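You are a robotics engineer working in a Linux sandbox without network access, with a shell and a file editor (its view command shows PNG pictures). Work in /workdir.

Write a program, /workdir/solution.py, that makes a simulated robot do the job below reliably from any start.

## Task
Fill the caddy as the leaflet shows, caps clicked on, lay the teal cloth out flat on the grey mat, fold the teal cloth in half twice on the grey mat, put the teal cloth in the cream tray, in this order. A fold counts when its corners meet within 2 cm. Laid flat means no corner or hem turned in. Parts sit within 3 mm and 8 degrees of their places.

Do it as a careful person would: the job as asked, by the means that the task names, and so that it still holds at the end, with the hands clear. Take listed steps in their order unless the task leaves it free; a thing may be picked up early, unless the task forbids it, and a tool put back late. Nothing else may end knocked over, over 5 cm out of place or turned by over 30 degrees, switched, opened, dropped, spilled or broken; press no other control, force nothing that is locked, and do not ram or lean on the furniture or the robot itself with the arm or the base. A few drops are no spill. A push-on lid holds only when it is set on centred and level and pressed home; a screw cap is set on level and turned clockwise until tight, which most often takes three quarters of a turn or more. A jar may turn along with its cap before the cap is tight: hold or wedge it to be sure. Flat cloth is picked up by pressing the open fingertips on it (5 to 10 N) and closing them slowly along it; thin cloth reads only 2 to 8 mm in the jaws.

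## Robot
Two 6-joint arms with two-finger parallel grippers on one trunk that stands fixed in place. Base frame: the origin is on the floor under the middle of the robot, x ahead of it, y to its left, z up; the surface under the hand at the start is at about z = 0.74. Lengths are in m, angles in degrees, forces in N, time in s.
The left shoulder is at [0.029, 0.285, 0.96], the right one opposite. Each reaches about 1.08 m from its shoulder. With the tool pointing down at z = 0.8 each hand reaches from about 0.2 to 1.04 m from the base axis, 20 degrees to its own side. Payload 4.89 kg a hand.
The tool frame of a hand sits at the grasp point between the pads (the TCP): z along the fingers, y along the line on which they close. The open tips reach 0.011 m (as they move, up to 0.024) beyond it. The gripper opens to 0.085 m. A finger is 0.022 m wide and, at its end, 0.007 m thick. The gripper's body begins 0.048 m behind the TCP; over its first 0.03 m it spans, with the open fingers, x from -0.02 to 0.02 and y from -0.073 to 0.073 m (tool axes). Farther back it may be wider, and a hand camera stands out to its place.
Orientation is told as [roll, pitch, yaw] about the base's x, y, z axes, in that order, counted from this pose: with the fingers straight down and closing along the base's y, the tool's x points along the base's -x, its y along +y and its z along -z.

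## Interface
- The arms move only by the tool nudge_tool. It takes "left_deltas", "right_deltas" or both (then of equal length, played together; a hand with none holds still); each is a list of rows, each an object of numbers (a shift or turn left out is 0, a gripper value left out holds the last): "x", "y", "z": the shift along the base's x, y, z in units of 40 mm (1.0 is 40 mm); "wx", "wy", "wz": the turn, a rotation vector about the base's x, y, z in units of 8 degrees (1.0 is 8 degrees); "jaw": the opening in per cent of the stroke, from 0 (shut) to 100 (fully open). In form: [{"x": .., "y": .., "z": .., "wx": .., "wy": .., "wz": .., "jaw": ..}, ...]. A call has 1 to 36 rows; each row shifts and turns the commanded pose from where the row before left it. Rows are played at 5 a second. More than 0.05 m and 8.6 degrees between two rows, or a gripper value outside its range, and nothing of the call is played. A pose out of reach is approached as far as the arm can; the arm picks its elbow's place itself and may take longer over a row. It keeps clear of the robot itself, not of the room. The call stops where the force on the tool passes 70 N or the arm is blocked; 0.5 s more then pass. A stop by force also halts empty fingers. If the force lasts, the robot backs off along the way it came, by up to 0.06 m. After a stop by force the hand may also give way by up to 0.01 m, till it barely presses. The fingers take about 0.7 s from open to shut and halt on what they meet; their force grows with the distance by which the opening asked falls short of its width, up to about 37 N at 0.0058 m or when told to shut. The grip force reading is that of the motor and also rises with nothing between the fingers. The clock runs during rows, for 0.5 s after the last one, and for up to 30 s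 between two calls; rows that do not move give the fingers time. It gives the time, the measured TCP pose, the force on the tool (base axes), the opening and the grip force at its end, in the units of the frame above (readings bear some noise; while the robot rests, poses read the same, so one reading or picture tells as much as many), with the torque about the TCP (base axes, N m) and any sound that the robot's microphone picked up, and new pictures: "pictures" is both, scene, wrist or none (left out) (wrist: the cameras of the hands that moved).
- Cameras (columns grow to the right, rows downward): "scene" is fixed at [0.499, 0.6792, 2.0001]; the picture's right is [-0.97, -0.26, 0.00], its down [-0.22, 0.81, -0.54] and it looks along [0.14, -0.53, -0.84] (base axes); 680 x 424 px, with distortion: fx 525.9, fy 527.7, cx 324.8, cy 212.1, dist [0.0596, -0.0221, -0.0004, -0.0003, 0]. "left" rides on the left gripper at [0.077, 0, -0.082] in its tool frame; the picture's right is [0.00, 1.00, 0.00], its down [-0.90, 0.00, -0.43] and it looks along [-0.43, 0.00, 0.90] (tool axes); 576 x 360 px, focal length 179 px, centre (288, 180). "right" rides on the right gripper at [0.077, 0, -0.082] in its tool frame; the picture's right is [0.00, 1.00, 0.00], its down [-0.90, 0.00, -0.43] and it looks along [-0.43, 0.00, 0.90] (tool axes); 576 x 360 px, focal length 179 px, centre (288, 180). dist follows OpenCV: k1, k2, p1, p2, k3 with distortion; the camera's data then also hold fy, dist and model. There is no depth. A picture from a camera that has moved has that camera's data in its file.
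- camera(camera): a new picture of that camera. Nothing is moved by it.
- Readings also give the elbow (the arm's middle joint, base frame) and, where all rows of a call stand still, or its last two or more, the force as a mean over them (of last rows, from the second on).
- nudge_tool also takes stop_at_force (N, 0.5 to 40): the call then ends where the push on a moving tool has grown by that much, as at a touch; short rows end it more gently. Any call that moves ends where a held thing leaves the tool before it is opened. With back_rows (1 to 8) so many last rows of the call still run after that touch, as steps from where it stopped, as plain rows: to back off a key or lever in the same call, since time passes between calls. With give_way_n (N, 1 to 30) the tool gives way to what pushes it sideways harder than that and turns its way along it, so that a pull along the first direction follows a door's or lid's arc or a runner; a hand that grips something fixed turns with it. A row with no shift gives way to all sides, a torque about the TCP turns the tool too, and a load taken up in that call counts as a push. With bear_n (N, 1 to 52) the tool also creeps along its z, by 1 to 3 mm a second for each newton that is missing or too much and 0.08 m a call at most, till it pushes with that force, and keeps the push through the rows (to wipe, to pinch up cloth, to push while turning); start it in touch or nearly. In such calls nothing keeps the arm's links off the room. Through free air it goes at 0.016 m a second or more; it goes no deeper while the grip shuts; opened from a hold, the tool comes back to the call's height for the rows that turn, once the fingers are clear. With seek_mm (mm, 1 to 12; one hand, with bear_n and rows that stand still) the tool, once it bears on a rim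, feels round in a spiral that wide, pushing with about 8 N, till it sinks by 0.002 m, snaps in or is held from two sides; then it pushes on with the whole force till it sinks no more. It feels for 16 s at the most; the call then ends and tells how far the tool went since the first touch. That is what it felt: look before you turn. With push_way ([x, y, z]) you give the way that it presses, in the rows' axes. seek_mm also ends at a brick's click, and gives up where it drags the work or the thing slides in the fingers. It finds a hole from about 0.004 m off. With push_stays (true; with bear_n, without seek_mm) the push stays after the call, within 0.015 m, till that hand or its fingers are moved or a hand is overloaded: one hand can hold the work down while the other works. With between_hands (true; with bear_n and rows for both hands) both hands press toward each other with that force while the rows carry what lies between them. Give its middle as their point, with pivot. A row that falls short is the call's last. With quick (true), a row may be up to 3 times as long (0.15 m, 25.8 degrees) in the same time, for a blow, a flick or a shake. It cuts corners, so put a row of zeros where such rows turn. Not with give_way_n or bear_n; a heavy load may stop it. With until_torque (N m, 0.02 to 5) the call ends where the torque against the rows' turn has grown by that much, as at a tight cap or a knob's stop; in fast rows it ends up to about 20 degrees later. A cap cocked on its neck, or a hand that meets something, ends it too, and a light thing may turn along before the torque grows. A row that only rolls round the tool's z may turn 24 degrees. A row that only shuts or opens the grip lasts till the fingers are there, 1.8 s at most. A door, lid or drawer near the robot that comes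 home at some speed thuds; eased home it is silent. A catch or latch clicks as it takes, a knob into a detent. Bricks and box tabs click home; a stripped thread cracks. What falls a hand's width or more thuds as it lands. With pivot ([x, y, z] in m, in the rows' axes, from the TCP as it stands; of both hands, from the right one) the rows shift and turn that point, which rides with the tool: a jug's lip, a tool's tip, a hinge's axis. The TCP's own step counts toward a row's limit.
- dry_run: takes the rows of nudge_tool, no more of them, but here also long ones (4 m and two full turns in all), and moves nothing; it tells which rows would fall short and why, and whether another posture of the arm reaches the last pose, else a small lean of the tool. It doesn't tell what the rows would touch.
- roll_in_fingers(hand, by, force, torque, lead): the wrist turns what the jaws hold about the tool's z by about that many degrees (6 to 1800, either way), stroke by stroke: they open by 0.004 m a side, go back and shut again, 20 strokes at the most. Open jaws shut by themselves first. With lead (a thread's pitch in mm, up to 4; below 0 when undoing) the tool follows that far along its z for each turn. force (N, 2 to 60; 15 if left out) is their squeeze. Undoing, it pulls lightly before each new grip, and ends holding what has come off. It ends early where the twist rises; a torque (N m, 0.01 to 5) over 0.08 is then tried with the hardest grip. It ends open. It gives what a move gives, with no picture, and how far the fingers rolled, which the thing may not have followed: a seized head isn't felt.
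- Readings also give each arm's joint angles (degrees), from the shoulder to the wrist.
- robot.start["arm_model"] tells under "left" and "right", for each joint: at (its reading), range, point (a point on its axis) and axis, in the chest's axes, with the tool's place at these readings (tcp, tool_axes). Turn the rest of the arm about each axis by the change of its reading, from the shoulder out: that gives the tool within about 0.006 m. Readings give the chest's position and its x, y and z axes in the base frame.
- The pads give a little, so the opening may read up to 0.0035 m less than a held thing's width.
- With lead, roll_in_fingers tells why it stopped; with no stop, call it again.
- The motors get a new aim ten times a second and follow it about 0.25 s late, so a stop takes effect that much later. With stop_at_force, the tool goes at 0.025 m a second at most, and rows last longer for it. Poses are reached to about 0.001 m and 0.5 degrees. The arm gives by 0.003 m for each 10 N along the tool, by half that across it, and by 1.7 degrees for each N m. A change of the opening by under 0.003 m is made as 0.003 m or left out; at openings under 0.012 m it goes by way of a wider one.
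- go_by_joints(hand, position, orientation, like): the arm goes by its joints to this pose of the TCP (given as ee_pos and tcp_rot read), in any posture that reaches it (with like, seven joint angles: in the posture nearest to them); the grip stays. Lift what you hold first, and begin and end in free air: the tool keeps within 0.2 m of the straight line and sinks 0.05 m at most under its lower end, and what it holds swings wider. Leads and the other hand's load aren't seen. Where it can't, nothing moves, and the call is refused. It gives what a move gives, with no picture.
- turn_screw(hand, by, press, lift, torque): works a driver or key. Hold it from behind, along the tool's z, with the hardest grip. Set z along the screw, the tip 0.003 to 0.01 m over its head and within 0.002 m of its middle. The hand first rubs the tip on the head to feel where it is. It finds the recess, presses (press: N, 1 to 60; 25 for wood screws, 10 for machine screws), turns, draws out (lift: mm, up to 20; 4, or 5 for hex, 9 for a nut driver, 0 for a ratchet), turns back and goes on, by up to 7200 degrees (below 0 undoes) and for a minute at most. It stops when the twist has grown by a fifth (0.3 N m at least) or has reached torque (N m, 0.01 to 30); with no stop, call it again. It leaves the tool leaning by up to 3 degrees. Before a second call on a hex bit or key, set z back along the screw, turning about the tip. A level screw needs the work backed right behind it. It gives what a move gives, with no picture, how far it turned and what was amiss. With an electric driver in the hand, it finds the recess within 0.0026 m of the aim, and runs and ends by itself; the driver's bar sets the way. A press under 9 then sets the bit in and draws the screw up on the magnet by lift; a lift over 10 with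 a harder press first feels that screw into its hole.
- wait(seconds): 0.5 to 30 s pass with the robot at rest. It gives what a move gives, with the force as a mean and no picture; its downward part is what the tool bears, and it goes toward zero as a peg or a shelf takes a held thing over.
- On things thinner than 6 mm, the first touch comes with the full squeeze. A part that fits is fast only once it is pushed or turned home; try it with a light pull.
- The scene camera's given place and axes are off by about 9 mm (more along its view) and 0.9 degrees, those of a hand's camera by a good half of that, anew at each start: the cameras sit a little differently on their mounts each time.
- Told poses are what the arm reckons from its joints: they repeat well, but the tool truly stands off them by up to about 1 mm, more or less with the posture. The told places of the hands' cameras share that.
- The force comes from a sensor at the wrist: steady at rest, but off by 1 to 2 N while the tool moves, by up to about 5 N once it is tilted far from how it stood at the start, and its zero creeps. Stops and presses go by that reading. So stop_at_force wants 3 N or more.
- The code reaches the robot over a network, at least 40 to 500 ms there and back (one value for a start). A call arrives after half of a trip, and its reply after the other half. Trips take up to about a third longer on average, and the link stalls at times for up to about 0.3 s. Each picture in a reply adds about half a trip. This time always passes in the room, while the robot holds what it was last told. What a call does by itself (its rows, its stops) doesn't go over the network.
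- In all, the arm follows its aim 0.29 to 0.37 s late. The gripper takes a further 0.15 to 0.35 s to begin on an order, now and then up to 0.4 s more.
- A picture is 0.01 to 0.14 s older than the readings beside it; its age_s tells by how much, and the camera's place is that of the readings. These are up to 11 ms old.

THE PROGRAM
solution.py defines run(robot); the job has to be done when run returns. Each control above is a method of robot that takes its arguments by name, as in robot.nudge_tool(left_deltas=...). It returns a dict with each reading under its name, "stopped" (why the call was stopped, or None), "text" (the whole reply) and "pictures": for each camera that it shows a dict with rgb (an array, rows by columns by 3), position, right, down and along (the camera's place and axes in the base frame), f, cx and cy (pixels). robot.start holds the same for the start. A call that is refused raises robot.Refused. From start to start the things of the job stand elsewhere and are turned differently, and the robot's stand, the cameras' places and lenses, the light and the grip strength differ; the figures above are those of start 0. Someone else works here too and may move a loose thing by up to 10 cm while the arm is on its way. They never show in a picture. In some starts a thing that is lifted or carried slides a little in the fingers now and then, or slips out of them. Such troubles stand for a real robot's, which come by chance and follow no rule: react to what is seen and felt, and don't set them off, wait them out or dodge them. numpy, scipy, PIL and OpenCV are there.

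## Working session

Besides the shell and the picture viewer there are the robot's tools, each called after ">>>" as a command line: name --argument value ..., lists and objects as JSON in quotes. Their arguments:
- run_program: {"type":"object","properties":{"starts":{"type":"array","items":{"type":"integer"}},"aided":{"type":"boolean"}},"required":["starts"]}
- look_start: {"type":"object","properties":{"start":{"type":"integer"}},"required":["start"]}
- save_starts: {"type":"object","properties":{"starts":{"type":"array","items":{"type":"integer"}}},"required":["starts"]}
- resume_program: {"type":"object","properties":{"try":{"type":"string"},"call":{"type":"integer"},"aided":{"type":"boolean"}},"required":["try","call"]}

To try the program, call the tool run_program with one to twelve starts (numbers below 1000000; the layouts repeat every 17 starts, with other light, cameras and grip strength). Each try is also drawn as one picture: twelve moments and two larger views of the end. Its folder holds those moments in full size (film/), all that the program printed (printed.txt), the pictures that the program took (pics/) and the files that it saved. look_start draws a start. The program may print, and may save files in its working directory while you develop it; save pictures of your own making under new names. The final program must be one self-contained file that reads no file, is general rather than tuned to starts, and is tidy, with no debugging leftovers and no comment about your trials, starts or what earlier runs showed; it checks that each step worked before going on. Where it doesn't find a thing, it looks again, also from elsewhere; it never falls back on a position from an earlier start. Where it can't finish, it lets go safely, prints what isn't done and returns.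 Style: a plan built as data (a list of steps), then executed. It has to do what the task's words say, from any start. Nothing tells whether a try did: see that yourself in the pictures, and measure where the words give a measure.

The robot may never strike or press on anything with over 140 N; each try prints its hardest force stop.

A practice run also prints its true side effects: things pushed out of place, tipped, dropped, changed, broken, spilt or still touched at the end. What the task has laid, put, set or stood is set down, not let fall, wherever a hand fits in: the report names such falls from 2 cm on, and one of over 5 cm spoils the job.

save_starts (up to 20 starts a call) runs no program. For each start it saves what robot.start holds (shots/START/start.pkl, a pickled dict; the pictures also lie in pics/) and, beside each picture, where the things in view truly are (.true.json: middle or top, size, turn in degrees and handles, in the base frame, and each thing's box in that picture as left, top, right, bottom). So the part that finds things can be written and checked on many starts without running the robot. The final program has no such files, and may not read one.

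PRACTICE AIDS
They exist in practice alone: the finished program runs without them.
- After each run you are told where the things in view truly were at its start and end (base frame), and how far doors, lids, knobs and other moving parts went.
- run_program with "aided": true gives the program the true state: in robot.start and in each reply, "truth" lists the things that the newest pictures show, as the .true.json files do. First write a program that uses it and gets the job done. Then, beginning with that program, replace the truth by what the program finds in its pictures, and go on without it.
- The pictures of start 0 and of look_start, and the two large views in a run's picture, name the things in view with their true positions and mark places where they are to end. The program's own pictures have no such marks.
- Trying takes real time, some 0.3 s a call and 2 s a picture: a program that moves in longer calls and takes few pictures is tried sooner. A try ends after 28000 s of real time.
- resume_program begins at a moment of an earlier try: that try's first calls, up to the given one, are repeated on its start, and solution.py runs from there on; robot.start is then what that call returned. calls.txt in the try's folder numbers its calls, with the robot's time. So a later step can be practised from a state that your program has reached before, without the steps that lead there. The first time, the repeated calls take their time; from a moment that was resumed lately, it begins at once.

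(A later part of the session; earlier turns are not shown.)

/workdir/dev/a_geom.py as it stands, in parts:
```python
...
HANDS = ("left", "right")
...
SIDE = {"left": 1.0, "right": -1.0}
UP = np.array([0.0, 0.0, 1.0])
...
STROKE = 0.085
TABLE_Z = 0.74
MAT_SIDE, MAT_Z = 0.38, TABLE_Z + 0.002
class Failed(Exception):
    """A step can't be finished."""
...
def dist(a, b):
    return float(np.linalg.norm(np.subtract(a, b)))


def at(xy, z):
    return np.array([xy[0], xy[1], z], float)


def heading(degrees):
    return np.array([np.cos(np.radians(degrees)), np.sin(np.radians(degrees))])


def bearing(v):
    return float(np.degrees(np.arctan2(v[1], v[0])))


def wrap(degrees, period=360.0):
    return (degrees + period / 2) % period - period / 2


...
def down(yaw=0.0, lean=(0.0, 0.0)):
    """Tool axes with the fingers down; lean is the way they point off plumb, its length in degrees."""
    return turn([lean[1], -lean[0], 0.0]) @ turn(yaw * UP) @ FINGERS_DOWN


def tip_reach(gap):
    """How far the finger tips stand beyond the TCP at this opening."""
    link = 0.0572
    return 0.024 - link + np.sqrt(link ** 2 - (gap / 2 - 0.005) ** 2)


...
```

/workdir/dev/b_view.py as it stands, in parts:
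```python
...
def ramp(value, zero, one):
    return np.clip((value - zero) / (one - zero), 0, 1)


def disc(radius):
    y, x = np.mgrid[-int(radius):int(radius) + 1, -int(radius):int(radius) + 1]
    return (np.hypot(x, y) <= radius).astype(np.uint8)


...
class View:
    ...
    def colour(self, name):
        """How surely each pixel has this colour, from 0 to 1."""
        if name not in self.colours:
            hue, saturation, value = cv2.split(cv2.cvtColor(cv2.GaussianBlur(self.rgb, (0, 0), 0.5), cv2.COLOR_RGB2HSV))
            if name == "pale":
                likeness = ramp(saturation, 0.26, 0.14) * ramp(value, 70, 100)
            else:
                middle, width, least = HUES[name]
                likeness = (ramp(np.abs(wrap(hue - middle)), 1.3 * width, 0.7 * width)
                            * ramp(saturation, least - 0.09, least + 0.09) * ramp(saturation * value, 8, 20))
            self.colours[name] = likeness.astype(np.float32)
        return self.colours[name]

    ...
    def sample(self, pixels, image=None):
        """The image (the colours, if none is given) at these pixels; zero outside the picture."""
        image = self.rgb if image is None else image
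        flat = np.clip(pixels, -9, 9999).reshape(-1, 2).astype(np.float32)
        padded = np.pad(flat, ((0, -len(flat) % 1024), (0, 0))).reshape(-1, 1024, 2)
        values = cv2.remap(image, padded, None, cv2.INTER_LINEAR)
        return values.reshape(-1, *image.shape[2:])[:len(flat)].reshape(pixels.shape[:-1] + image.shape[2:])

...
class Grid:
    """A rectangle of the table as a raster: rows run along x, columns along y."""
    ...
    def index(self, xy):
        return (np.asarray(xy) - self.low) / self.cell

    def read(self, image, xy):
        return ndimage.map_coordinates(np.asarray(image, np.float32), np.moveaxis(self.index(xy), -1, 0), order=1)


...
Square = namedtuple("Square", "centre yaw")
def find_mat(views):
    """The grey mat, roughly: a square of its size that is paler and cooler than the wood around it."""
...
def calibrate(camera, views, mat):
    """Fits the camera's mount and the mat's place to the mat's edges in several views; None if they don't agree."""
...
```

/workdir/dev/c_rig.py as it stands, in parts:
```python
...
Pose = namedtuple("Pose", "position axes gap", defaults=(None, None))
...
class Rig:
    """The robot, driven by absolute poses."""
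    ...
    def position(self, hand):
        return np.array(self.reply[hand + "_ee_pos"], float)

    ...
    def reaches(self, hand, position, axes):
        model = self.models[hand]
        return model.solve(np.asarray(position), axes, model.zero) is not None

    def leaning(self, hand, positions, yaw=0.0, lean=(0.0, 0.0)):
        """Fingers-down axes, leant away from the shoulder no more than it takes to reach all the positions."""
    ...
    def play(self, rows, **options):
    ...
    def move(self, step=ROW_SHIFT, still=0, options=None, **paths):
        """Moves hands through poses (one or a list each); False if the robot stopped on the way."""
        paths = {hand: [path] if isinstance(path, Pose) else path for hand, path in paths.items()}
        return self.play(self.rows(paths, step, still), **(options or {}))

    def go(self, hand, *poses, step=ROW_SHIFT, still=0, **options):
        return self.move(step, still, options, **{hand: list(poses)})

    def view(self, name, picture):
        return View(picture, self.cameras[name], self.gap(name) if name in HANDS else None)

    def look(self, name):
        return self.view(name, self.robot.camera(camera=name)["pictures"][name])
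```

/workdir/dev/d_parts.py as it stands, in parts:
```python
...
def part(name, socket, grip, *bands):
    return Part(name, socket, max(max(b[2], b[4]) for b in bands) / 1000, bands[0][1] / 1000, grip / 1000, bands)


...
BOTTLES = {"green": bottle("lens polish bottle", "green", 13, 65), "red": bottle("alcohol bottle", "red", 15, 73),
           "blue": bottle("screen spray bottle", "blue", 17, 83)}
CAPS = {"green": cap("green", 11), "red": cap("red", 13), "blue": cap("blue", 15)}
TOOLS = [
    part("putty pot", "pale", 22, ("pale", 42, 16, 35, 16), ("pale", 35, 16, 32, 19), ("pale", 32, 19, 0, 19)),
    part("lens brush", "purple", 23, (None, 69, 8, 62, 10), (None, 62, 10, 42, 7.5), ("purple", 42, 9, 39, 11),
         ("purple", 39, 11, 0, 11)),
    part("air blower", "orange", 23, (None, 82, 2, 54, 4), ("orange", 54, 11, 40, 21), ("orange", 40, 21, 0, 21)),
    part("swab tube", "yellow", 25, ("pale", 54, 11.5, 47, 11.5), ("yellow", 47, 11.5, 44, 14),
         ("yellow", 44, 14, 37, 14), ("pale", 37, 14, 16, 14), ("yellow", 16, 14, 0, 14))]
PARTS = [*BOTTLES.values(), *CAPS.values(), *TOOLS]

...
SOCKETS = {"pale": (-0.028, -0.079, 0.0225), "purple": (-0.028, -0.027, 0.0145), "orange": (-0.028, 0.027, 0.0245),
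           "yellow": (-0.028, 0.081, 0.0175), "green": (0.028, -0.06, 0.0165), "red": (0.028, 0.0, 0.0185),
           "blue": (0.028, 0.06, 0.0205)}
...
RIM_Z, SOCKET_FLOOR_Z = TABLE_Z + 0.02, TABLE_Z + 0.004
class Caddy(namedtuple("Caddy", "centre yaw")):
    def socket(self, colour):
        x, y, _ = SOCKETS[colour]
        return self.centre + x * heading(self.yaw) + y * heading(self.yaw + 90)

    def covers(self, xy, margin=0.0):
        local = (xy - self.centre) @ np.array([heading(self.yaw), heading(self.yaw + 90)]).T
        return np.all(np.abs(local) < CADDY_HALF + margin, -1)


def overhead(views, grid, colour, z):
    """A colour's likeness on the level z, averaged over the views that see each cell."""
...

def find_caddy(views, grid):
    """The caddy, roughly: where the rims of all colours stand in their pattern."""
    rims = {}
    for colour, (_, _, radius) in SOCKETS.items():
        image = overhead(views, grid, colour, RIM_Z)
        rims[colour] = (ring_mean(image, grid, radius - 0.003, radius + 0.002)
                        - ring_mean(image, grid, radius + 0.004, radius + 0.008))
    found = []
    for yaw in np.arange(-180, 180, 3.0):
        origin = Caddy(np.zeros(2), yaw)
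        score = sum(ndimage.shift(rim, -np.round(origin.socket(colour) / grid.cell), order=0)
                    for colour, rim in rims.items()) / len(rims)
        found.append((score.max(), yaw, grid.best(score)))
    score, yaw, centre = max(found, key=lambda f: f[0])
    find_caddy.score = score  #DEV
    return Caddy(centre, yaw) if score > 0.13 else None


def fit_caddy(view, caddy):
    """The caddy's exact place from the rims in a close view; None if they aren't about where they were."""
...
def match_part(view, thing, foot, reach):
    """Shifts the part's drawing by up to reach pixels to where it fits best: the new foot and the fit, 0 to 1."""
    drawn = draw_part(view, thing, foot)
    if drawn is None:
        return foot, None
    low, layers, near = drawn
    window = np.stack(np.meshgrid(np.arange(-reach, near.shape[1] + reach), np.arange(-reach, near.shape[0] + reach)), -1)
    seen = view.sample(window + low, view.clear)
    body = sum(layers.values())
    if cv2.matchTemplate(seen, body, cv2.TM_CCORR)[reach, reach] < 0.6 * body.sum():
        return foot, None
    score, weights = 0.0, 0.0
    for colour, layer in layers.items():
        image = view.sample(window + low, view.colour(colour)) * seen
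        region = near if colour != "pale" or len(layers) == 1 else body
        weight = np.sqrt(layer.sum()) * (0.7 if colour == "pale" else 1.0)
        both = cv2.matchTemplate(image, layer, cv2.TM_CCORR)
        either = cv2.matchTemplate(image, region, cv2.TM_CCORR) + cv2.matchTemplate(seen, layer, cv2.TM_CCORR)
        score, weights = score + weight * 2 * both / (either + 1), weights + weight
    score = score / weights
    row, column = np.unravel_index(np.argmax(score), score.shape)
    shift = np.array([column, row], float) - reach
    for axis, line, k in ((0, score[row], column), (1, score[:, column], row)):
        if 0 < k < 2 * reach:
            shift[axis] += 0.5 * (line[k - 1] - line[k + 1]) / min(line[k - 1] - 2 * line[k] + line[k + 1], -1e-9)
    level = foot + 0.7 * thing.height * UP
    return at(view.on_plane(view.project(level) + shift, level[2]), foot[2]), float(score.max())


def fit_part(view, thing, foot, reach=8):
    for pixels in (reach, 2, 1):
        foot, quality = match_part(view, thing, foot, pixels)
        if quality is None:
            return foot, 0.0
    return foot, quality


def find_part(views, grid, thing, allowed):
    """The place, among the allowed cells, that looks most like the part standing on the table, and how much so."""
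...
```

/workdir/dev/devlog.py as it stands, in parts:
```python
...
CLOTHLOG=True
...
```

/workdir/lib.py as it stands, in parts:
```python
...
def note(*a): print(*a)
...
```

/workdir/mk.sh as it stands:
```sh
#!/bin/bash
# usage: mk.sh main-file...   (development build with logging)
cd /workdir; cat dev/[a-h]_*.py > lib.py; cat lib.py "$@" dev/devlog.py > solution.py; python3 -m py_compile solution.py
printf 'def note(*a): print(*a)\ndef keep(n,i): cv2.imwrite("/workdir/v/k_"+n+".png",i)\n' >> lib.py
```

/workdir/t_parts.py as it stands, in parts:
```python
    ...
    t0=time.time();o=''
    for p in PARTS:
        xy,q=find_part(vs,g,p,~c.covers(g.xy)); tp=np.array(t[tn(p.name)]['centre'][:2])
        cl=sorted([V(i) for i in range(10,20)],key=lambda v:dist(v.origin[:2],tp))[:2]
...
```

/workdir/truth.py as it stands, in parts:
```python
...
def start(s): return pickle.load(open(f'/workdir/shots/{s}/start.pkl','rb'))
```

View /workdir/v/a.png

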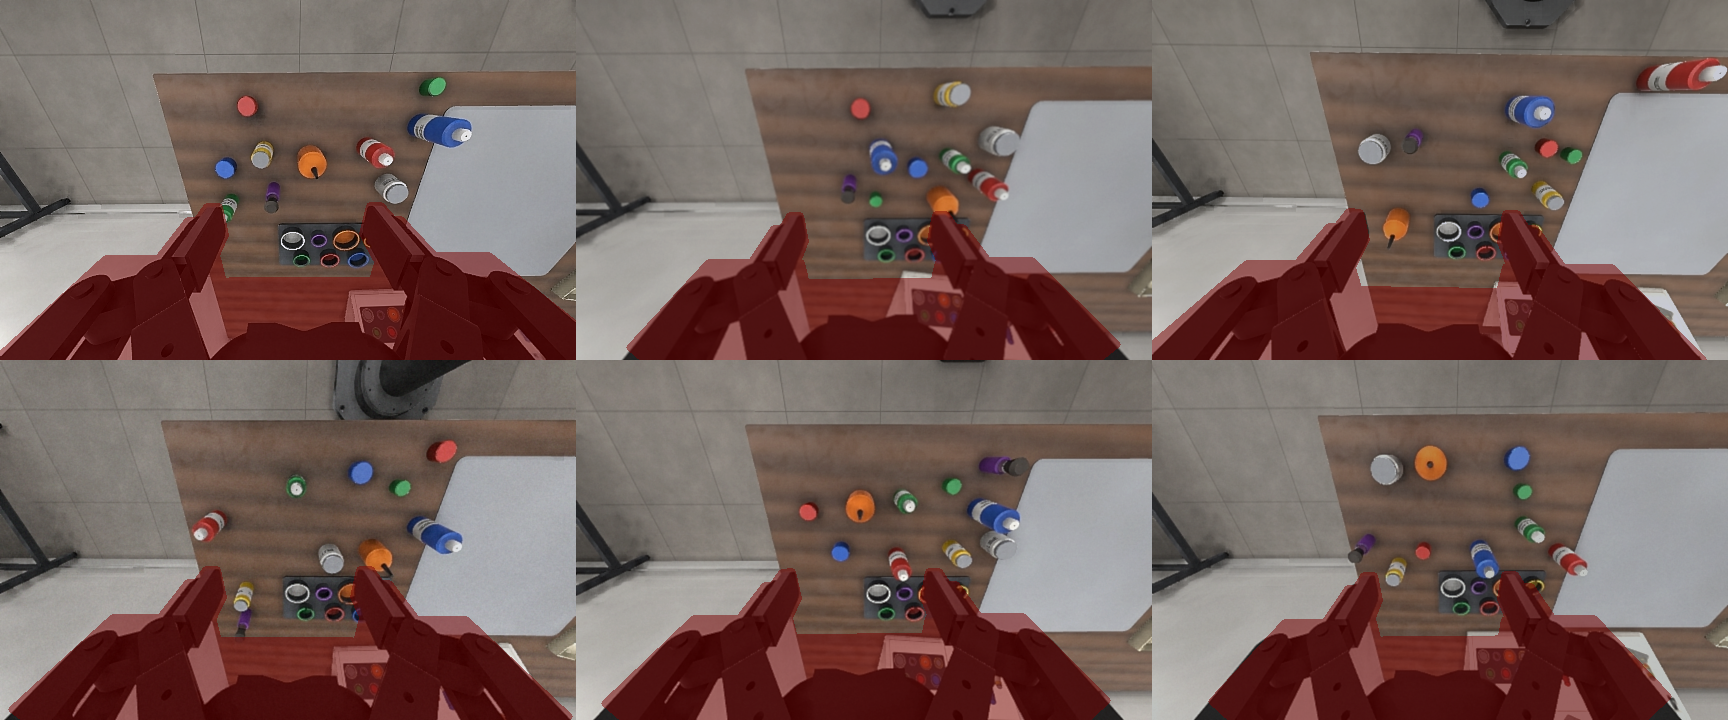

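```bash
cd /workdir; python3 - <<'E'
s=open('dev/d_parts.py').read()
s=s.replace('''    score = score / weights
''','''    score = score / weights
    if list(layers) == ["pale"]:
        outline = cv2.morphologyEx(body, cv2.MORPH_GRADIENT, disc(1))
        edges = view.sample(window + low, view.colour("edge"))
        score = score * (0.3 + 0.7 * cv2.matchTemplate(edges, outline, cv2.TM_CCORR) / outline.sum())
''')
s=s.replace('''def find_caddy(views, grid):''','''def find_table(views, mat):
    """The outline of the table top: the rectangle around the wood that joins the mat."""
    grid = Grid(mat.centre - [0.6, 1.0], mat.centre + [0.6, 1.0], 0.005)
    wood = cv2.morphologyEx((overhead(views, grid, "wood", TABLE_Z) > 0.5).astype(np.uint8), cv2.MORPH_OPEN, disc(2))
    labels, _ = ndimage.label(wood | (np.abs(grid.xy - mat.centre).max(-1) < MAT_SIDE / 2 + 0.02))
    top = (labels == labels[tuple(grid.index(mat.centre).astype(int))]) & (wood > 0)
    local = (grid.xy[top] - mat.centre) @ frame(mat.yaw)
    return Table(mat, *np.percentile(local, [0.2, 99.8], axis=0))


class Table(namedtuple("Table", "mat low high")):
    def covers(self, xy, margin=0.0):
        local = (xy - self.mat.centre) @ frame(self.mat.yaw)
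        return np.all((local > self.low - margin) & (local < self.high + margin), -1)


def find_caddy(views, grid):''')
s=s.replace("(xy - self.centre) @ np.array([heading(self.yaw), heading(self.yaw + 90)]).T","(xy - self.centre) @ frame(self.yaw)")
a=s.index('TOOLS = ['); b=s.index('PARTS = [')
s=s[:a]+'''TOOLS = [
    part("putty pot", "pale", 22, ("pale", 42, 16, 35, 16), ("pale", 35, 16, 32, 19), ("pale", 32, 19, 0, 19)),
    part("air blower", "orange", 23, (None, 82, 2, 54, 4), ("orange", 54, 11, 40, 21), ("orange", 40, 21, 0, 21)),
    part("swab tube", "yellow", 28, ("pale", 54, 11.5, 47, 11.5), ("yellow", 47, 11.5, 44, 14),
         ("yellow", 44, 14, 37, 14), ("pale", 37, 14, 16, 14), ("yellow", 16, 14, 0, 14)),
    part("lens brush", "purple", 24, (None, 69, 8, 62, 10), (None, 62, 10, 42, 7.5), ("purple", 42, 9, 39, 11),
         ("purple", 39, 11, 0, 11))]
'''+s[b:]
open('dev/d_parts.py','w').write(s)
s=open('dev/a_geom.py').read()
s=s.replace('''def bearing(v):''','''def frame(degrees):
    return np.column_stack([heading(degrees), heading(degrees + 90)])


def bearing(v):''')
open('dev/a_geom.py','w').write(s)
s=open('dev/b_view.py').read()
s=s.replace('''            else:
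                middle, width''','''            elif name == "wood":
                likeness = ramp(np.abs(wrap(hue - 18)), 25, 15) * ramp(saturation, 0.18, 0.26) * ramp(value, 35, 55)
            elif name == "edge":
                likeness = ramp(cv2.morphologyEx(np.log(value * (1 - saturation) + 10), cv2.MORPH_GRADIENT, disc(1)), 0.04, 0.2)
            else:
                middle, width''')
open('dev/b_view.py','w').write(s)
E
cat > dev/e_room.py <<'E'
# ---------------------------------------------------------------- the workplace

TRAVEL_Z = 0.93


class Workplace:
    """The robot and what it knows of the table."""

    def __init__(self, robot):
        self.rig = Rig(robot)
        self.mat = self.table = self.caddy = self.tray = None
        self.standing = {}
        self.placed = {}

    def spot(self, ahead, left):
        """A point of the table, counted from the middle of the mat."""
        return self.mat.centre + frame(self.mat.yaw) @ [ahead, left]

    def grid(self, cell):
        corners = np.array([self.spot(x, y) for x in (self.table.low[0], self.table.high[0])
                            for y in (self.table.low[1], self.table.high[1])])
        return Grid(corners.min(0), corners.max(0), cell)

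    def hover(self, hand, xy, z, yaw=0.0, gap=STROKE, lean=(0.0, 0.0)):
        return Pose(at(xy, z), self.rig.leaning(hand, at(xy, z), yaw, lean), gap)

    def travel(self, hand, pose, height=TRAVEL_Z):
        """The way to a pose over everything that stands on the table."""
        here, goal = self.rig.position(hand), pose.position
        if dist(here[:2], goal[:2]) < 0.01:
            return [pose]
        way = []
        if here[2] < height - 0.01:
            way.append(Pose(at(here, height)))
        if goal[2] < height - 0.01:
            way.append(pose._replace(position=at(goal, height)))
        return way + [pose]

    def look_from(self, hand, pose, height=TRAVEL_Z):
        self.rig.go(hand, *self.travel(hand, pose, height), still=1)
        return self.rig.look(hand)

    def parked(self, hand, gap=STROKE):
        return self.hover(hand, self.spot(-0.17, 0.38 * SIDE[hand]), 1.0, gap=gap)


def get_bearings(place):
    """Finds the mat and the table, and learns on the mat's edges how the hand cameras sit."""
    rig = place.rig
    views = [rig.view(name, picture) for name, picture in rig.robot.start["pictures"].items()]
    for ahead in (0.45, 0.6, 0.7):
        place.mat = find_mat(views)
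        if place.mat:
            break
        rig.move(still=1, **{hand: place.hover(hand, (ahead, 0.25 * SIDE[hand]), 1.1) for hand in HANDS})
        views = [rig.look(name) for name in rig.cameras]
    if not place.mat:
        raise Failed("the grey mat is not to be seen")

    views, mats = {hand: [] for hand in HANDS}, {}
    for shift in (0.0, 0.03, -0.04):
        for ahead, out, z, yaw, lean in ((-0.04, 0.17, 1.0, 0, 0), (-0.04, 0.17, 0.94, 75, 0), (0.0, 0.17, 0.89, 0, -20),
                                         (-0.04, 0.17, 0.94, -75, 0), (-0.1, 0.3, 0.98, 0, -10)):
            rig.move(still=2, **{hand: place.hover(hand, place.spot(ahead + shift, out * SIDE[hand]), z, yaw * SIDE[hand],
                                                   lean=(lean, 0)) for hand in HANDS})
            for hand in HANDS:
                views[hand].append(rig.look(hand))
        mats = {hand: calibrate(rig.cameras[hand], views[hand], place.mat) for hand in HANDS}
        if all(mats.values()):
            place.mat = Square(*np.array([np.mean(values, 0) for values in zip(*mats.values())], object))
            place.table = find_table(views["left"] + views["right"], place.mat)
            note(place.mat, place.table[1:], [rig.cameras[h].mount for h in HANDS])  #DEV
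            return
    raise Failed("the hand cameras can't be lined up on the mat")


E
cat > dev/f_caddy.py <<'E'
# ---------------------------------------------------------------- filling the caddy

WORKER = "right"
CAMERA_BEHIND = 0.077
JAW_ROOM = 0.016
CAP_OVERLAP = 0.013
TRIES = 5


def survey(place, wanted, wide=False):
    """Looks over the caddy's end of the table and notes where the caddy and the loose parts stand."""
    rounds = [((-0.02, -0.24, 0.97), (-0.02, -0.48, 0.97)), ((-0.12, -0.36, 0.93), (0.04, -0.38, 0.99)),
              ((-0.06, -0.06, 0.99), (-0.06, -0.58, 0.99))]
    grid, views = place.grid(0.002), []
    grid = Grid(grid.low, (grid.xy[-1, -1, 0], place.spot(0, 0.3)[1]), grid.cell)
    for number, spots in enumerate(rounds):
        views += [place.look_from(WORKER, place.hover(WORKER, place.spot(x, y), z)) for x, y, z in spots]
        if wide and number == 0:
            continue
        if place.caddy is None:
            place.caddy = find_caddy(views, grid)
        if place.caddy is None:
            continue
        allowed = place.table.covers(grid.xy) & ~place.caddy.covers(grid.xy)
        for thing in PARTS:
            if thing not in place.placed:
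                xy, quality = find_part(views, grid, thing, allowed)
                note('survey', thing.name, xy, round(quality, 2))  #DEV
                if quality > 0.45:
                    place.standing[thing] = xy
        if wanted is None or wanted in place.standing:
            return
    raise Failed(f"the {wanted.name if place.caddy and wanted else 'caddy'} is not to be seen")


def pitched(yaw, pitch):
    return down(yaw, pitch * heading(yaw))


def look_down_on(place, xy, yaw, z, gap=STROKE):
    """A picture with the camera right over the point, or as near to that as the arm reaches."""
    for offset in (CAMERA_BEHIND, 0.05, 0.02):
        pose = Pose(at(xy + offset * heading(yaw), z), down(yaw), gap)
        if place.rig.reaches(WORKER, pose.position, pose.axes):
            return place.look_from(WORKER, pose, z)
    return place.look_from(WORKER, place.hover(WORKER, xy, z, yaw, gap), z)


def measure_caddy(place):
    for _ in range(3):
        if place.caddy is None:
            survey(place, None)
        view = look_down_on(place, place.caddy.centre - [0.02, 0.0], 0.0, 0.89)
        place.caddy = fit_caddy(view, place.caddy)
        if place.caddy:
            return view
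    raise Failed("the caddy's sockets can't be made out")


def widest_above(thing, height):
    radii = [max(r1, r2) / 1000 for _, top, r1, _, r2 in thing.bands if top / 1000 > height]
    return max(radii, default=None)


def grasp_yaw(place, thing, xy, pitch):
    """The turn of the hand that keeps the fingers and their links farthest from the part's neighbours."""
    half = thing.radius + JAW_ROOM / 2
    boxes = [(thing.grip - 0.004, (0.012, half + 0.014)), (thing.grip + 0.034, (0.02, half + 0.032))]
    others = [(other, spot, 0.0) for other, spot in place.standing.items() if other != thing]
    others += [(other, place.caddy.socket(other.socket), z - TABLE_Z) for other, z in place.placed.items()]

    def room(yaw):
        least = 0.015
        for height, size in boxes:
            behind = np.array([(height - thing.grip) * np.tan(np.radians(pitch)), 0.0])
            circles = [(spot, widest_above(other, height - raised)) for other, spot, raised in others]
            if height < RIM_Z - TABLE_Z:
                circles += [(place.caddy.socket(colour), rim + 0.002) for colour, (_, _, rim) in SOCKETS.items()]
            for spot, radius in circles:
                if radius:
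                    outside = np.abs((spot - xy) @ frame(yaw) + behind) - size
                    least = min(least, np.linalg.norm(np.maximum(outside, 0)) + min(outside.max(), 0) - radius)
        return least - 2e-5 * abs(yaw)

    return max(np.arange(-90, 91, 7.5), key=room)


def pick_up(place, thing, pitch):
    """Takes the part from the table. Gives the TCP's height over the part's foot, or None if it isn't in the hand."""
    rig = place.rig
    if thing not in place.standing:
        survey(place, thing)
    xy = place.standing[thing]
    yaw, gap = grasp_yaw(place, thing, xy, pitch), 2 * thing.radius + JAW_ROOM
    foot, quality = fit_part(look_down_on(place, xy, yaw, 0.885, gap), thing, at(xy, TABLE_Z), 14)
    note('pick', thing.name, yaw, foot, round(quality, 2))  #DEV
    if quality < 0.62:
        del place.standing[thing]
        return None
    place.standing[thing] = foot[:2]

    axes = pitched(yaw, pitch)
    tips = foot + (thing.grip + 0.011 * np.sin(np.radians(pitch))) * UP
    grasp = tips - tip_reach(2 * thing.radius) * axes[:, 2]
    if thing.height > 0.03:
        grasp[:2] -= 0.006 * np.tan(np.radians(pitch)) * heading(yaw) * -1
    rig.go(WORKER, Pose(at(grasp, 0.885), axes), Pose(grasp + (thing.height - thing.grip + 0.012) * UP), still=1)
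    seen, quality = fit_part(rig.look(WORKER), thing, foot, 6)
    note('hover', (seen - foot) * 1000, round(quality, 2))  #DEV
    if quality < 0.5 or dist(seen, foot) > 0.005 or not rig.go(WORKER, Pose(grasp), step=0.01, stop_at_force=6):
        rig.go(WORKER, Pose(at(rig.position(WORKER), 0.885)))
        return None
    rig.go(WORKER, Pose(grasp), still=1)
    rig.set_gap(**{WORKER: 2 * thing.radius - 0.008})
    height = rig.position(WORKER)[2] - TABLE_Z
    offset = axes.T @ (foot - grasp)
    del place.standing[thing]
    if holds(place, thing):
        rig.go(WORKER, Pose(grasp + 0.02 * UP), step=0.01)
        rig.go(WORKER, Pose(at(grasp, 0.865 + height)))
    if holds(place, thing):
        return offset
    rig.set_gap(**{WORKER: gap})
    rig.go(WORKER, Pose(at(grasp, TRAVEL_Z)))
    return None


def holds(place, thing):
    return -0.0055 < place.rig.gap(WORKER) - 2 * thing.radius < 0.003


def pitch_for(place, thing):
    """How far the fingers must point forward for the arm to reach the part's place in the caddy."""
    xy = place.caddy.socket(thing.socket)
    for pitch in (0, 5, 10, 15, 20):
        if place.rig.reaches(WORKER, at(xy + [0.004, 0], 0.89 + thing.grip), pitched(place.caddy.yaw, pitch)):
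            break
    return pitch


def let_go(place, thing):
    rig = place.rig
    rig.set_gap(**{WORKER: 2 * thing.radius + 0.009})
    here = rig.position(WORKER)
    rig.go(WORKER, Pose(here + (thing.height - thing.grip + 0.01) * UP), step=0.015)
    rig.go(WORKER, Pose(at(here, 0.89)))


def set_in_socket(place, thing):
    rig = place.rig
    for _ in range(TRIES):
        pitch = pitch_for(place, thing)
        offset = pick_up(place, thing, pitch)
        if offset is None:
            continue
        axes = pitched(place.caddy.yaw, pitch)

        def over(z):
            return at(place.caddy.socket(thing.socket), z) - axes @ offset

        rig.go(WORKER, Pose(over(0.865), axes), still=1)
        view = rig.look(WORKER)
        caddy = fit_caddy(view, place.caddy)
        note('caddy', caddy, 'inhand', fit_part(view, thing, rig.position(WORKER) + rig.axes(WORKER) @ offset, 6), rig.position(WORKER) + rig.axes(WORKER) @ offset)  #DEV
        rig.go(WORKER, Pose(over(RIM_Z + 0.012)), still=1)
        rig.go(WORKER, Pose(over(RIM_Z + 0.008), axes), still=1)
        rig.go(WORKER, Pose(over(SOCKET_FLOOR_Z - 0.004)), step=0.003, stop_at_force=4)
        note('seat', (rig.position(WORKER) - over(SOCKET_FLOOR_Z)) * 1000)  #DEV
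        let_go(place, thing)
        place.placed[thing] = SOCKET_FLOOR_Z
        view = measure_caddy(place)
        foot, quality = fit_part(view, thing, at(place.caddy.socket(thing.socket), SOCKET_FLOOR_Z), 4)
        note('placed', thing.name, (foot[:2] - place.caddy.socket(thing.socket)) * 1000, round(quality, 2), place.caddy)  #DEV
        return
    raise Failed(f"the {thing.name} can't be put in")


def put_cap_on(place, colour):
    rig, thing, host = place.rig, CAPS[colour], BOTTLES[colour]
    seat = SOCKET_FLOOR_Z + host.height - CAP_OVERLAP
    for _ in range(TRIES):
        pitch = pitch_for(place, host)
        xy = place.caddy.socket(colour)
        neck, quality = fit_part(look_down_on(place, xy, 0.0, 0.885), host, at(xy, SOCKET_FLOOR_Z), 4)
        note('neck', (neck[:2] - xy) * 1000, quality)  #DEV
        offset = pick_up(place, thing, pitch)
        if offset is None:
            continue
        axes = pitched(place.caddy.yaw, pitch)

        def over(z):
            return at(neck, z) - axes @ offset

        rig.go(WORKER, Pose(over(0.865), axes), still=1)
        view = rig.look(WORKER)
        note('inhand', fit_part(view, thing, rig.position(WORKER) + rig.axes(WORKER) @ offset, 6), rig.position(WORKER) + rig.axes(WORKER) @ offset)  #DEV
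        rig.go(WORKER, Pose(over(seat + CAP_OVERLAP + 0.01)), still=1)
        rig.go(WORKER, Pose(over(seat + CAP_OVERLAP + 0.006), axes), still=1)
        rig.go(WORKER, Pose(over(seat - 0.004)), step=0.002, stop_at_force=4)
        note('touch', (rig.position(WORKER) - over(seat)) * 1000)  #DEV
        for force in (10, 18, 28):
            rig.play({WORKER: [{}] * 5}, bear_n=force, push_way=[0, 0, -1])
            note('press', force, (rig.position(WORKER) - over(seat)) * 1000)  #DEV
        rig.go(WORKER, Pose(rig.position(WORKER) + 0.008 * UP), step=0.003)
        let_go(place, thing)
        place.placed[thing] = seat
        view = measure_caddy(place)
        return
    raise Failed(f"the {thing.name} can't be put on")


E
python3 - <<'E'
s=open('/workdir/dev/c_rig.py').read()
s=s.replace('''    def view(self, name''','''    def set_gap(self, **gaps):
        self.play({hand: [{"jaw": float(np.clip(100 * gap / STROKE, 0, 100))}] for hand, gap in gaps.items()})

    def view(self, name''')
open('/workdir/dev/c_rig.py','w').write(s)
E
cat > dev/x_caddy.py <<'E'
def run(robot):
    global CLOTHLOG; CLOTHLOG=False
    place=Workplace(robot)
    get_bearings(place)
    survey(place,None)
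    measure_caddy(place)
    for t in BOTTLES.values(): set_in_socket(place,t)
    for c in CAPS: put_cap_on(place,c)
    for t in TOOLS: set_in_socket(place,t)
E
./mk.sh dev/x_caddy.py; sed -i 's/^    t0=time.time();o=.*/    tb=find_table(out["left"][0]+out["right"][0],mat); print(tb.low*1e3,tb.high*1e3); t0=time.time();o=""/; s/~c.covers(g.xy))/~c.covers(g.xy)\&tb.covers(g.xy))/; s/for p in PARTS:/for p in TOOLS:/' t_parts.py; python3 t_parts.py | grep -v '|'
```

```text
[-230.5 -610.1] [455.7 580.1]
   putty pot 0 0.85 [-0.7 -0.5] 0.97   air blower 5 0.82 [-1.1  0.2] 0.95   swab tube 2 0.77 [-1.1  0.4] 0.78   lens brush 12 0.42 [-0.9  1.6] 0.88 0.9
[-234.6 -610.1] [455.3 580.1]
   putty pot 2 0.79 [0.2 0.7] 0.88   air blower 1 0.88 [0.5 0.2] 0.94   swab tube 1 0.64 [-0.1  0.7] 0.74   lens brush 8 0.54 [-0.2  0.5] 0.94 0.7
[-235. -610.] [460. 585.]
   putty pot 1 0.80 [ 0.9 -0.1] 0.00   air blower 7 0.78 [1.4 0.5] 0.95   swab tube 1 0.79 [1. 1.] 0.86   lens brush 9 0.49 [1.9 0.6] 0.92 0.8
[-230.1 -610. ] [459.9 580.1]
   putty pot 1 0.87 [ 0. -0.] 0.96   air blower 1 0.86 [-0.4 -0.1] 0.95   swab tube 2 0.81 [-0.4 -0.6] 0.76   lens brush 8 0.68 [ 0.4 -0.4] 0.94 0.7
[-231.  -610.1] [459.8 580.3]
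   putty pot 353 0.43 [295.1 193.8] 0.00   air blower 2 0.86 [-0.6  1. ] 0.96   swab tube 1 0.77 [-0.4  0.1] 0.86   lens brush 2 0.81 [-9.1 -7.4] 0.00 0.7
[-235.9 -610. ] [459.4 580.4]
   putty pot 4 0.83 [-1.7 -1.3] 0.93   air blower 0 0.85 [ 0.1 -0.1] 0.00   swab tube 4 0.82 [-1.1 -2.4] 0.86   lens brush 8 0.58 [-1.1 -3. ] 0.94 0.7
```

>>> run_program --starts '[1,7,16]' --aided true

```text
start 1: the program ran to its end; ended at 175 s after 113 calls; force stops 0; side effects: none; picture: runs/007_start1/film.png
truly, at the start (base frame, m): screen spray bottle middle [0.72, -0.309, 0.782], turned -141.0 degrees; alcohol bottle middle [0.753, -0.386, 0.777], turned 63.0 degrees; lens polish bottle middle [0.852, -0.617, 0.773], turned -88.0 degrees; swab tube middle [0.757, -0.55, 0.767], turned -73.0 degrees; air blower middle [0.771, -0.476, 0.781], turned 168.0 degrees; lens brush middle [0.827, -0.538, 0.775], turned 104.0 degrees; cleaning putty pot middle [0.82, -0.338, 0.761], turned -85.0 degrees; blue bottle cap middle [0.784, -0.614, 0.75], turned -25.0 degrees; red bottle cap middle [0.69, -0.569, 0.75], turned -149.0 degrees; green bottle cap middle [0.668, -0.312, 0.75], turned 175.0 degrees; teal cloth middle [0.767, 0.227, 0.765], its own corners [[0.713, 0.309, 0.766], [0.773, 0.249, 0.741], [0.869, 0.161, 0.745], [0.732, 0.287, 0.782]], 20% lying open; grey mat top [0.883, -0.085, 0.742], turned -90.0 degrees; cream tray top [1.049, 0.277, 0.744], turned -102.0 degrees
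truly, at the end (base frame, m): screen spray bottle middle [0.993, -0.366, 0.786], turned -140.0 degrees; alcohol bottle middle [0.993, -0.426, 0.781], turned 85.0 degrees; lens polish bottle middle [0.994, -0.484, 0.777], turned -90.0 degrees; swab tube middle [0.757, -0.55, 0.767], turned -73.0 degrees; air blower middle [0.771, -0.476, 0.781], turned 168.0 degrees; lens brush middle [0.827, -0.538, 0.775], turned 104.0 degrees; cleaning putty pot middle [0.82, -0.338, 0.761], turned -85.0 degrees; blue bottle cap middle [0.784, -0.614, 0.75], turned -25.0 degrees; red bottle cap middle [0.69, -0.569, 0.75], turned -149.0 degrees; green bottle cap middle [0.668, -0.312, 0.75], turned 175.0 degrees; teal cloth middle [0.767, 0.227, 0.765], its own corners [[0.713, 0.309, 0.766], [0.773, 0.249, 0.741], [0.869, 0.161, 0.745], [0.732, 0.287, 0.782]], 20% lying open; grey mat top [0.883, -0.085, 0.742], turned -90.0 degrees; cream tray top [1.049, 0.277, 0.744], turned -102.0 degrees; cleaning caddy middle [0.966, -0.425, 0.75], turned -90.0 degrees; cream tray middle [1.049, 0.277, 0.751], turned -102.0 degrees; leaflet middle [1.208, -0.147, 0.873], turned -88.0 degrees
CRASH Traceback (most recent call last):
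  File "solution.py", line 1010, in run
    try: _run(SPY)
         ~~~~^^^^^
  File "solution.py", line 966, in run
    for c in CAPS: put_cap_on(place,c)
                   ~~~~~~~~~~^^^^^^^^^
  File "solution.py", line 956, in put_cap_on
    raise Failed(f"the {thing.name} can't be put on")
<run_path>.Failed: the green cap can't be put on

real 144

start 7: the program ran to its end; ended at 321 s after 233 calls; force stops 0; side effects: none; picture: runs/007_start7/film.png
truly, at the start (base frame, m): screen spray bottle middle [0.615, -0.355, 0.782], turned -11.0 degrees; alcohol bottle middle [0.666, -0.18, 0.777], turned 173.0 degrees; lens polish bottle middle [0.626, -0.241, 0.773], turned 179.0 degrees; swab tube middle [0.533, -0.264, 0.767], turned -130.0 degrees; air blower middle [0.706, -0.242, 0.781], turned 11.0 degrees; lens brush middle [0.672, -0.407, 0.775], turned -35.0 degrees; cleaning putty pot middle [0.598, -0.175, 0.761], turned -55.0 degrees; blue bottle cap middle [0.645, -0.292, 0.75], turned -116.0 degrees; red bottle cap middle [0.551, -0.386, 0.75], turned -134.0 degrees; green bottle cap middle [0.707, -0.36, 0.75], turned 160.0 degrees; teal cloth middle [0.618, 0.364, 0.759], its own corners [[0.577, 0.454, 0.775], [0.615, 0.402, 0.741], [0.693, 0.324, 0.741], [0.624, 0.435, 0.76]], 24% lying open; grey mat top [0.733, 0.065, 0.742], turned -90.0 degrees; cream tray top [0.875, 0.391, 0.744], turned -86.0 degrees; cleaning caddy middle [0.816, -0.275, 0.75], turned -90.0 degrees; cream tray middle [0.875, 0.391, 0.751], turned -86.0 degrees
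truly, at the end (base frame, m): screen spray bottle middle [0.843, -0.214, 0.786], turned -11.0 degrees; alcohol bottle middle [0.844, -0.275, 0.781], turned 170.0 degrees; lens polish bottle middle [0.844, -0.335, 0.777], turned 178.0 degrees; swab tube middle [0.533, -0.264, 0.767], turned -130.0 degrees; air blower middle [0.706, -0.24, 0.781], turned 14.0 degrees; lens brush middle [0.672, -0.407, 0.775], turned -35.0 degrees; cleaning putty pot middle [0.788, -0.353, 0.766], turned -55.0 degrees; blue bottle cap middle [0.843, -0.214, 0.827], turned -112.0 degrees; red bottle cap middle [0.844, -0.275, 0.817], turned -135.0 degrees; green bottle cap middle [0.844, -0.335, 0.809], turned 138.0 degrees; teal cloth middle [0.618, 0.364, 0.759], its own corners [[0.577, 0.454, 0.775], [0.615, 0.402, 0.741], [0.693, 0.324, 0.741], [0.624, 0.435, 0.76]], 24% lying open; grey mat top [0.733, 0.065, 0.742], turned -90.0 degrees; cream tray top [0.875, 0.391, 0.744], turned -86.0 degrees; cleaning caddy middle [0.816, -0.275, 0.75], turned -90.0 degrees; cream tray middle [0.875, 0.391, 0.751], turned -86.0 degrees; leaflet middle [1.044, -0.098, 0.873], turned -100.0 degrees
CRASH Traceback (most recent call last):
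  File "solution.py", line 1010, in run
    try: _run(SPY)
         ~~~~^^^^^
  File "solution.py", line 967, in run
    for t in TOOLS: set_in_socket(place,t)
                    ~~~~~~~~~~~~~^^^^^^^^^
  File "solution.py", line 922, in set_in_socket
    raise Failed(f"the {thing.name} can't be put in")
<run_path>.Failed: the air blower can't be put in

real 284

start 16: the program ran to its end; ended at 329 s after 233 calls; force stops 0; side effects: none; picture: runs/007_start16/film.png
truly, at the start (base frame, m): screen spray bottle middle [0.4, -0.202, 0.782], turned 111.0 degrees; alcohol bottle middle [0.39, -0.542, 0.777], turned 146.0 degrees; lens polish bottle middle [0.33, -0.411, 0.773], turned -72.0 degrees; swab tube middle [0.537, -0.507, 0.767], turned 158.0 degrees; air blower middle [0.447, -0.273, 0.781], turned 55.0 degrees; lens brush middle [0.607, -0.514, 0.775], turned -146.0 degrees; cleaning putty pot middle [0.455, -0.348, 0.761], turned -37.0 degrees; blue bottle cap middle [0.315, -0.317, 0.75], turned 83.0 degrees; red bottle cap middle [0.287, -0.209, 0.75], turned -22.0 degrees; green bottle cap middle [0.336, -0.254, 0.75], turned -61.0 degrees; teal cloth middle [0.345, 0.333, 0.761], its own corners [[0.3, 0.419, 0.748], [0.362, 0.371, 0.741], [0.435, 0.283, 0.745], [0.291, 0.372, 0.749]], 20% lying open; grey mat top [0.483, 0.015, 0.742], turned -90.0 degrees; cream tray top [0.646, 0.337, 0.744], turned -107.0 degrees; cleaning caddy middle [0.566, -0.325, 0.75], turned -90.0 degrees; cream tray middle [0.646, 0.337, 0.751], turned -107.0 degrees; leaflet middle [0.808, -0.093, 0.873], turned -87.0 degrees
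truly, at the end (base frame, m): screen spray bottle middle [0.593, -0.265, 0.786], turned 109.0 degrees; alcohol bottle middle [0.593, -0.325, 0.781], turned 147.0 degrees; swab tube middle [0.537, -0.507, 0.767], turned 158.0 degrees; air blower middle [0.446, -0.273, 0.781], turned 55.0 degrees; lens brush middle [0.607, -0.514, 0.775], turned -146.0 degrees; cleaning putty pot middle [0.537, -0.404, 0.766], turned -7.0 degrees; blue bottle cap middle [0.593, -0.265, 0.827], turned 77.0 degrees; red bottle cap middle [0.593, -0.325, 0.817], turned -17.0 degrees; teal cloth middle [0.345, 0.333, 0.761], its own corners [[0.3, 0.419, 0.748], [0.362, 0.371, 0.741], [0.435, 0.283, 0.745], [0.291, 0.372, 0.749]], 20% lying open; grey mat top [0.483, 0.015, 0.742], turned -90.0 degrees; cream tray top [0.646, 0.337, 0.744], turned -107.0 degrees; cleaning caddy middle [0.566, -0.325, 0.75], turned -90.0 degrees; cream tray middle [0.646, 0.337, 0.751], turned -107.0 degrees; leaflet middle [0.808, -0.093, 0.873], turned -87.0 degrees
CRASH Traceback (most recent call last):
  File "solution.py", line 1010, in run
    try: _run(SPY)
         ~~~~^^^^^
  File "solution.py", line 967, in run
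    for t in TOOLS: set_in_socket(place,t)
                    ~~~~~~~~~~~~~^^^^^^^^^
  File "solution.py", line 922, in set_in_socket
    raise Failed(f"the {thing.name} can't be put in")
<run_path>.Failed: the air blower can't be put in

real 288
```

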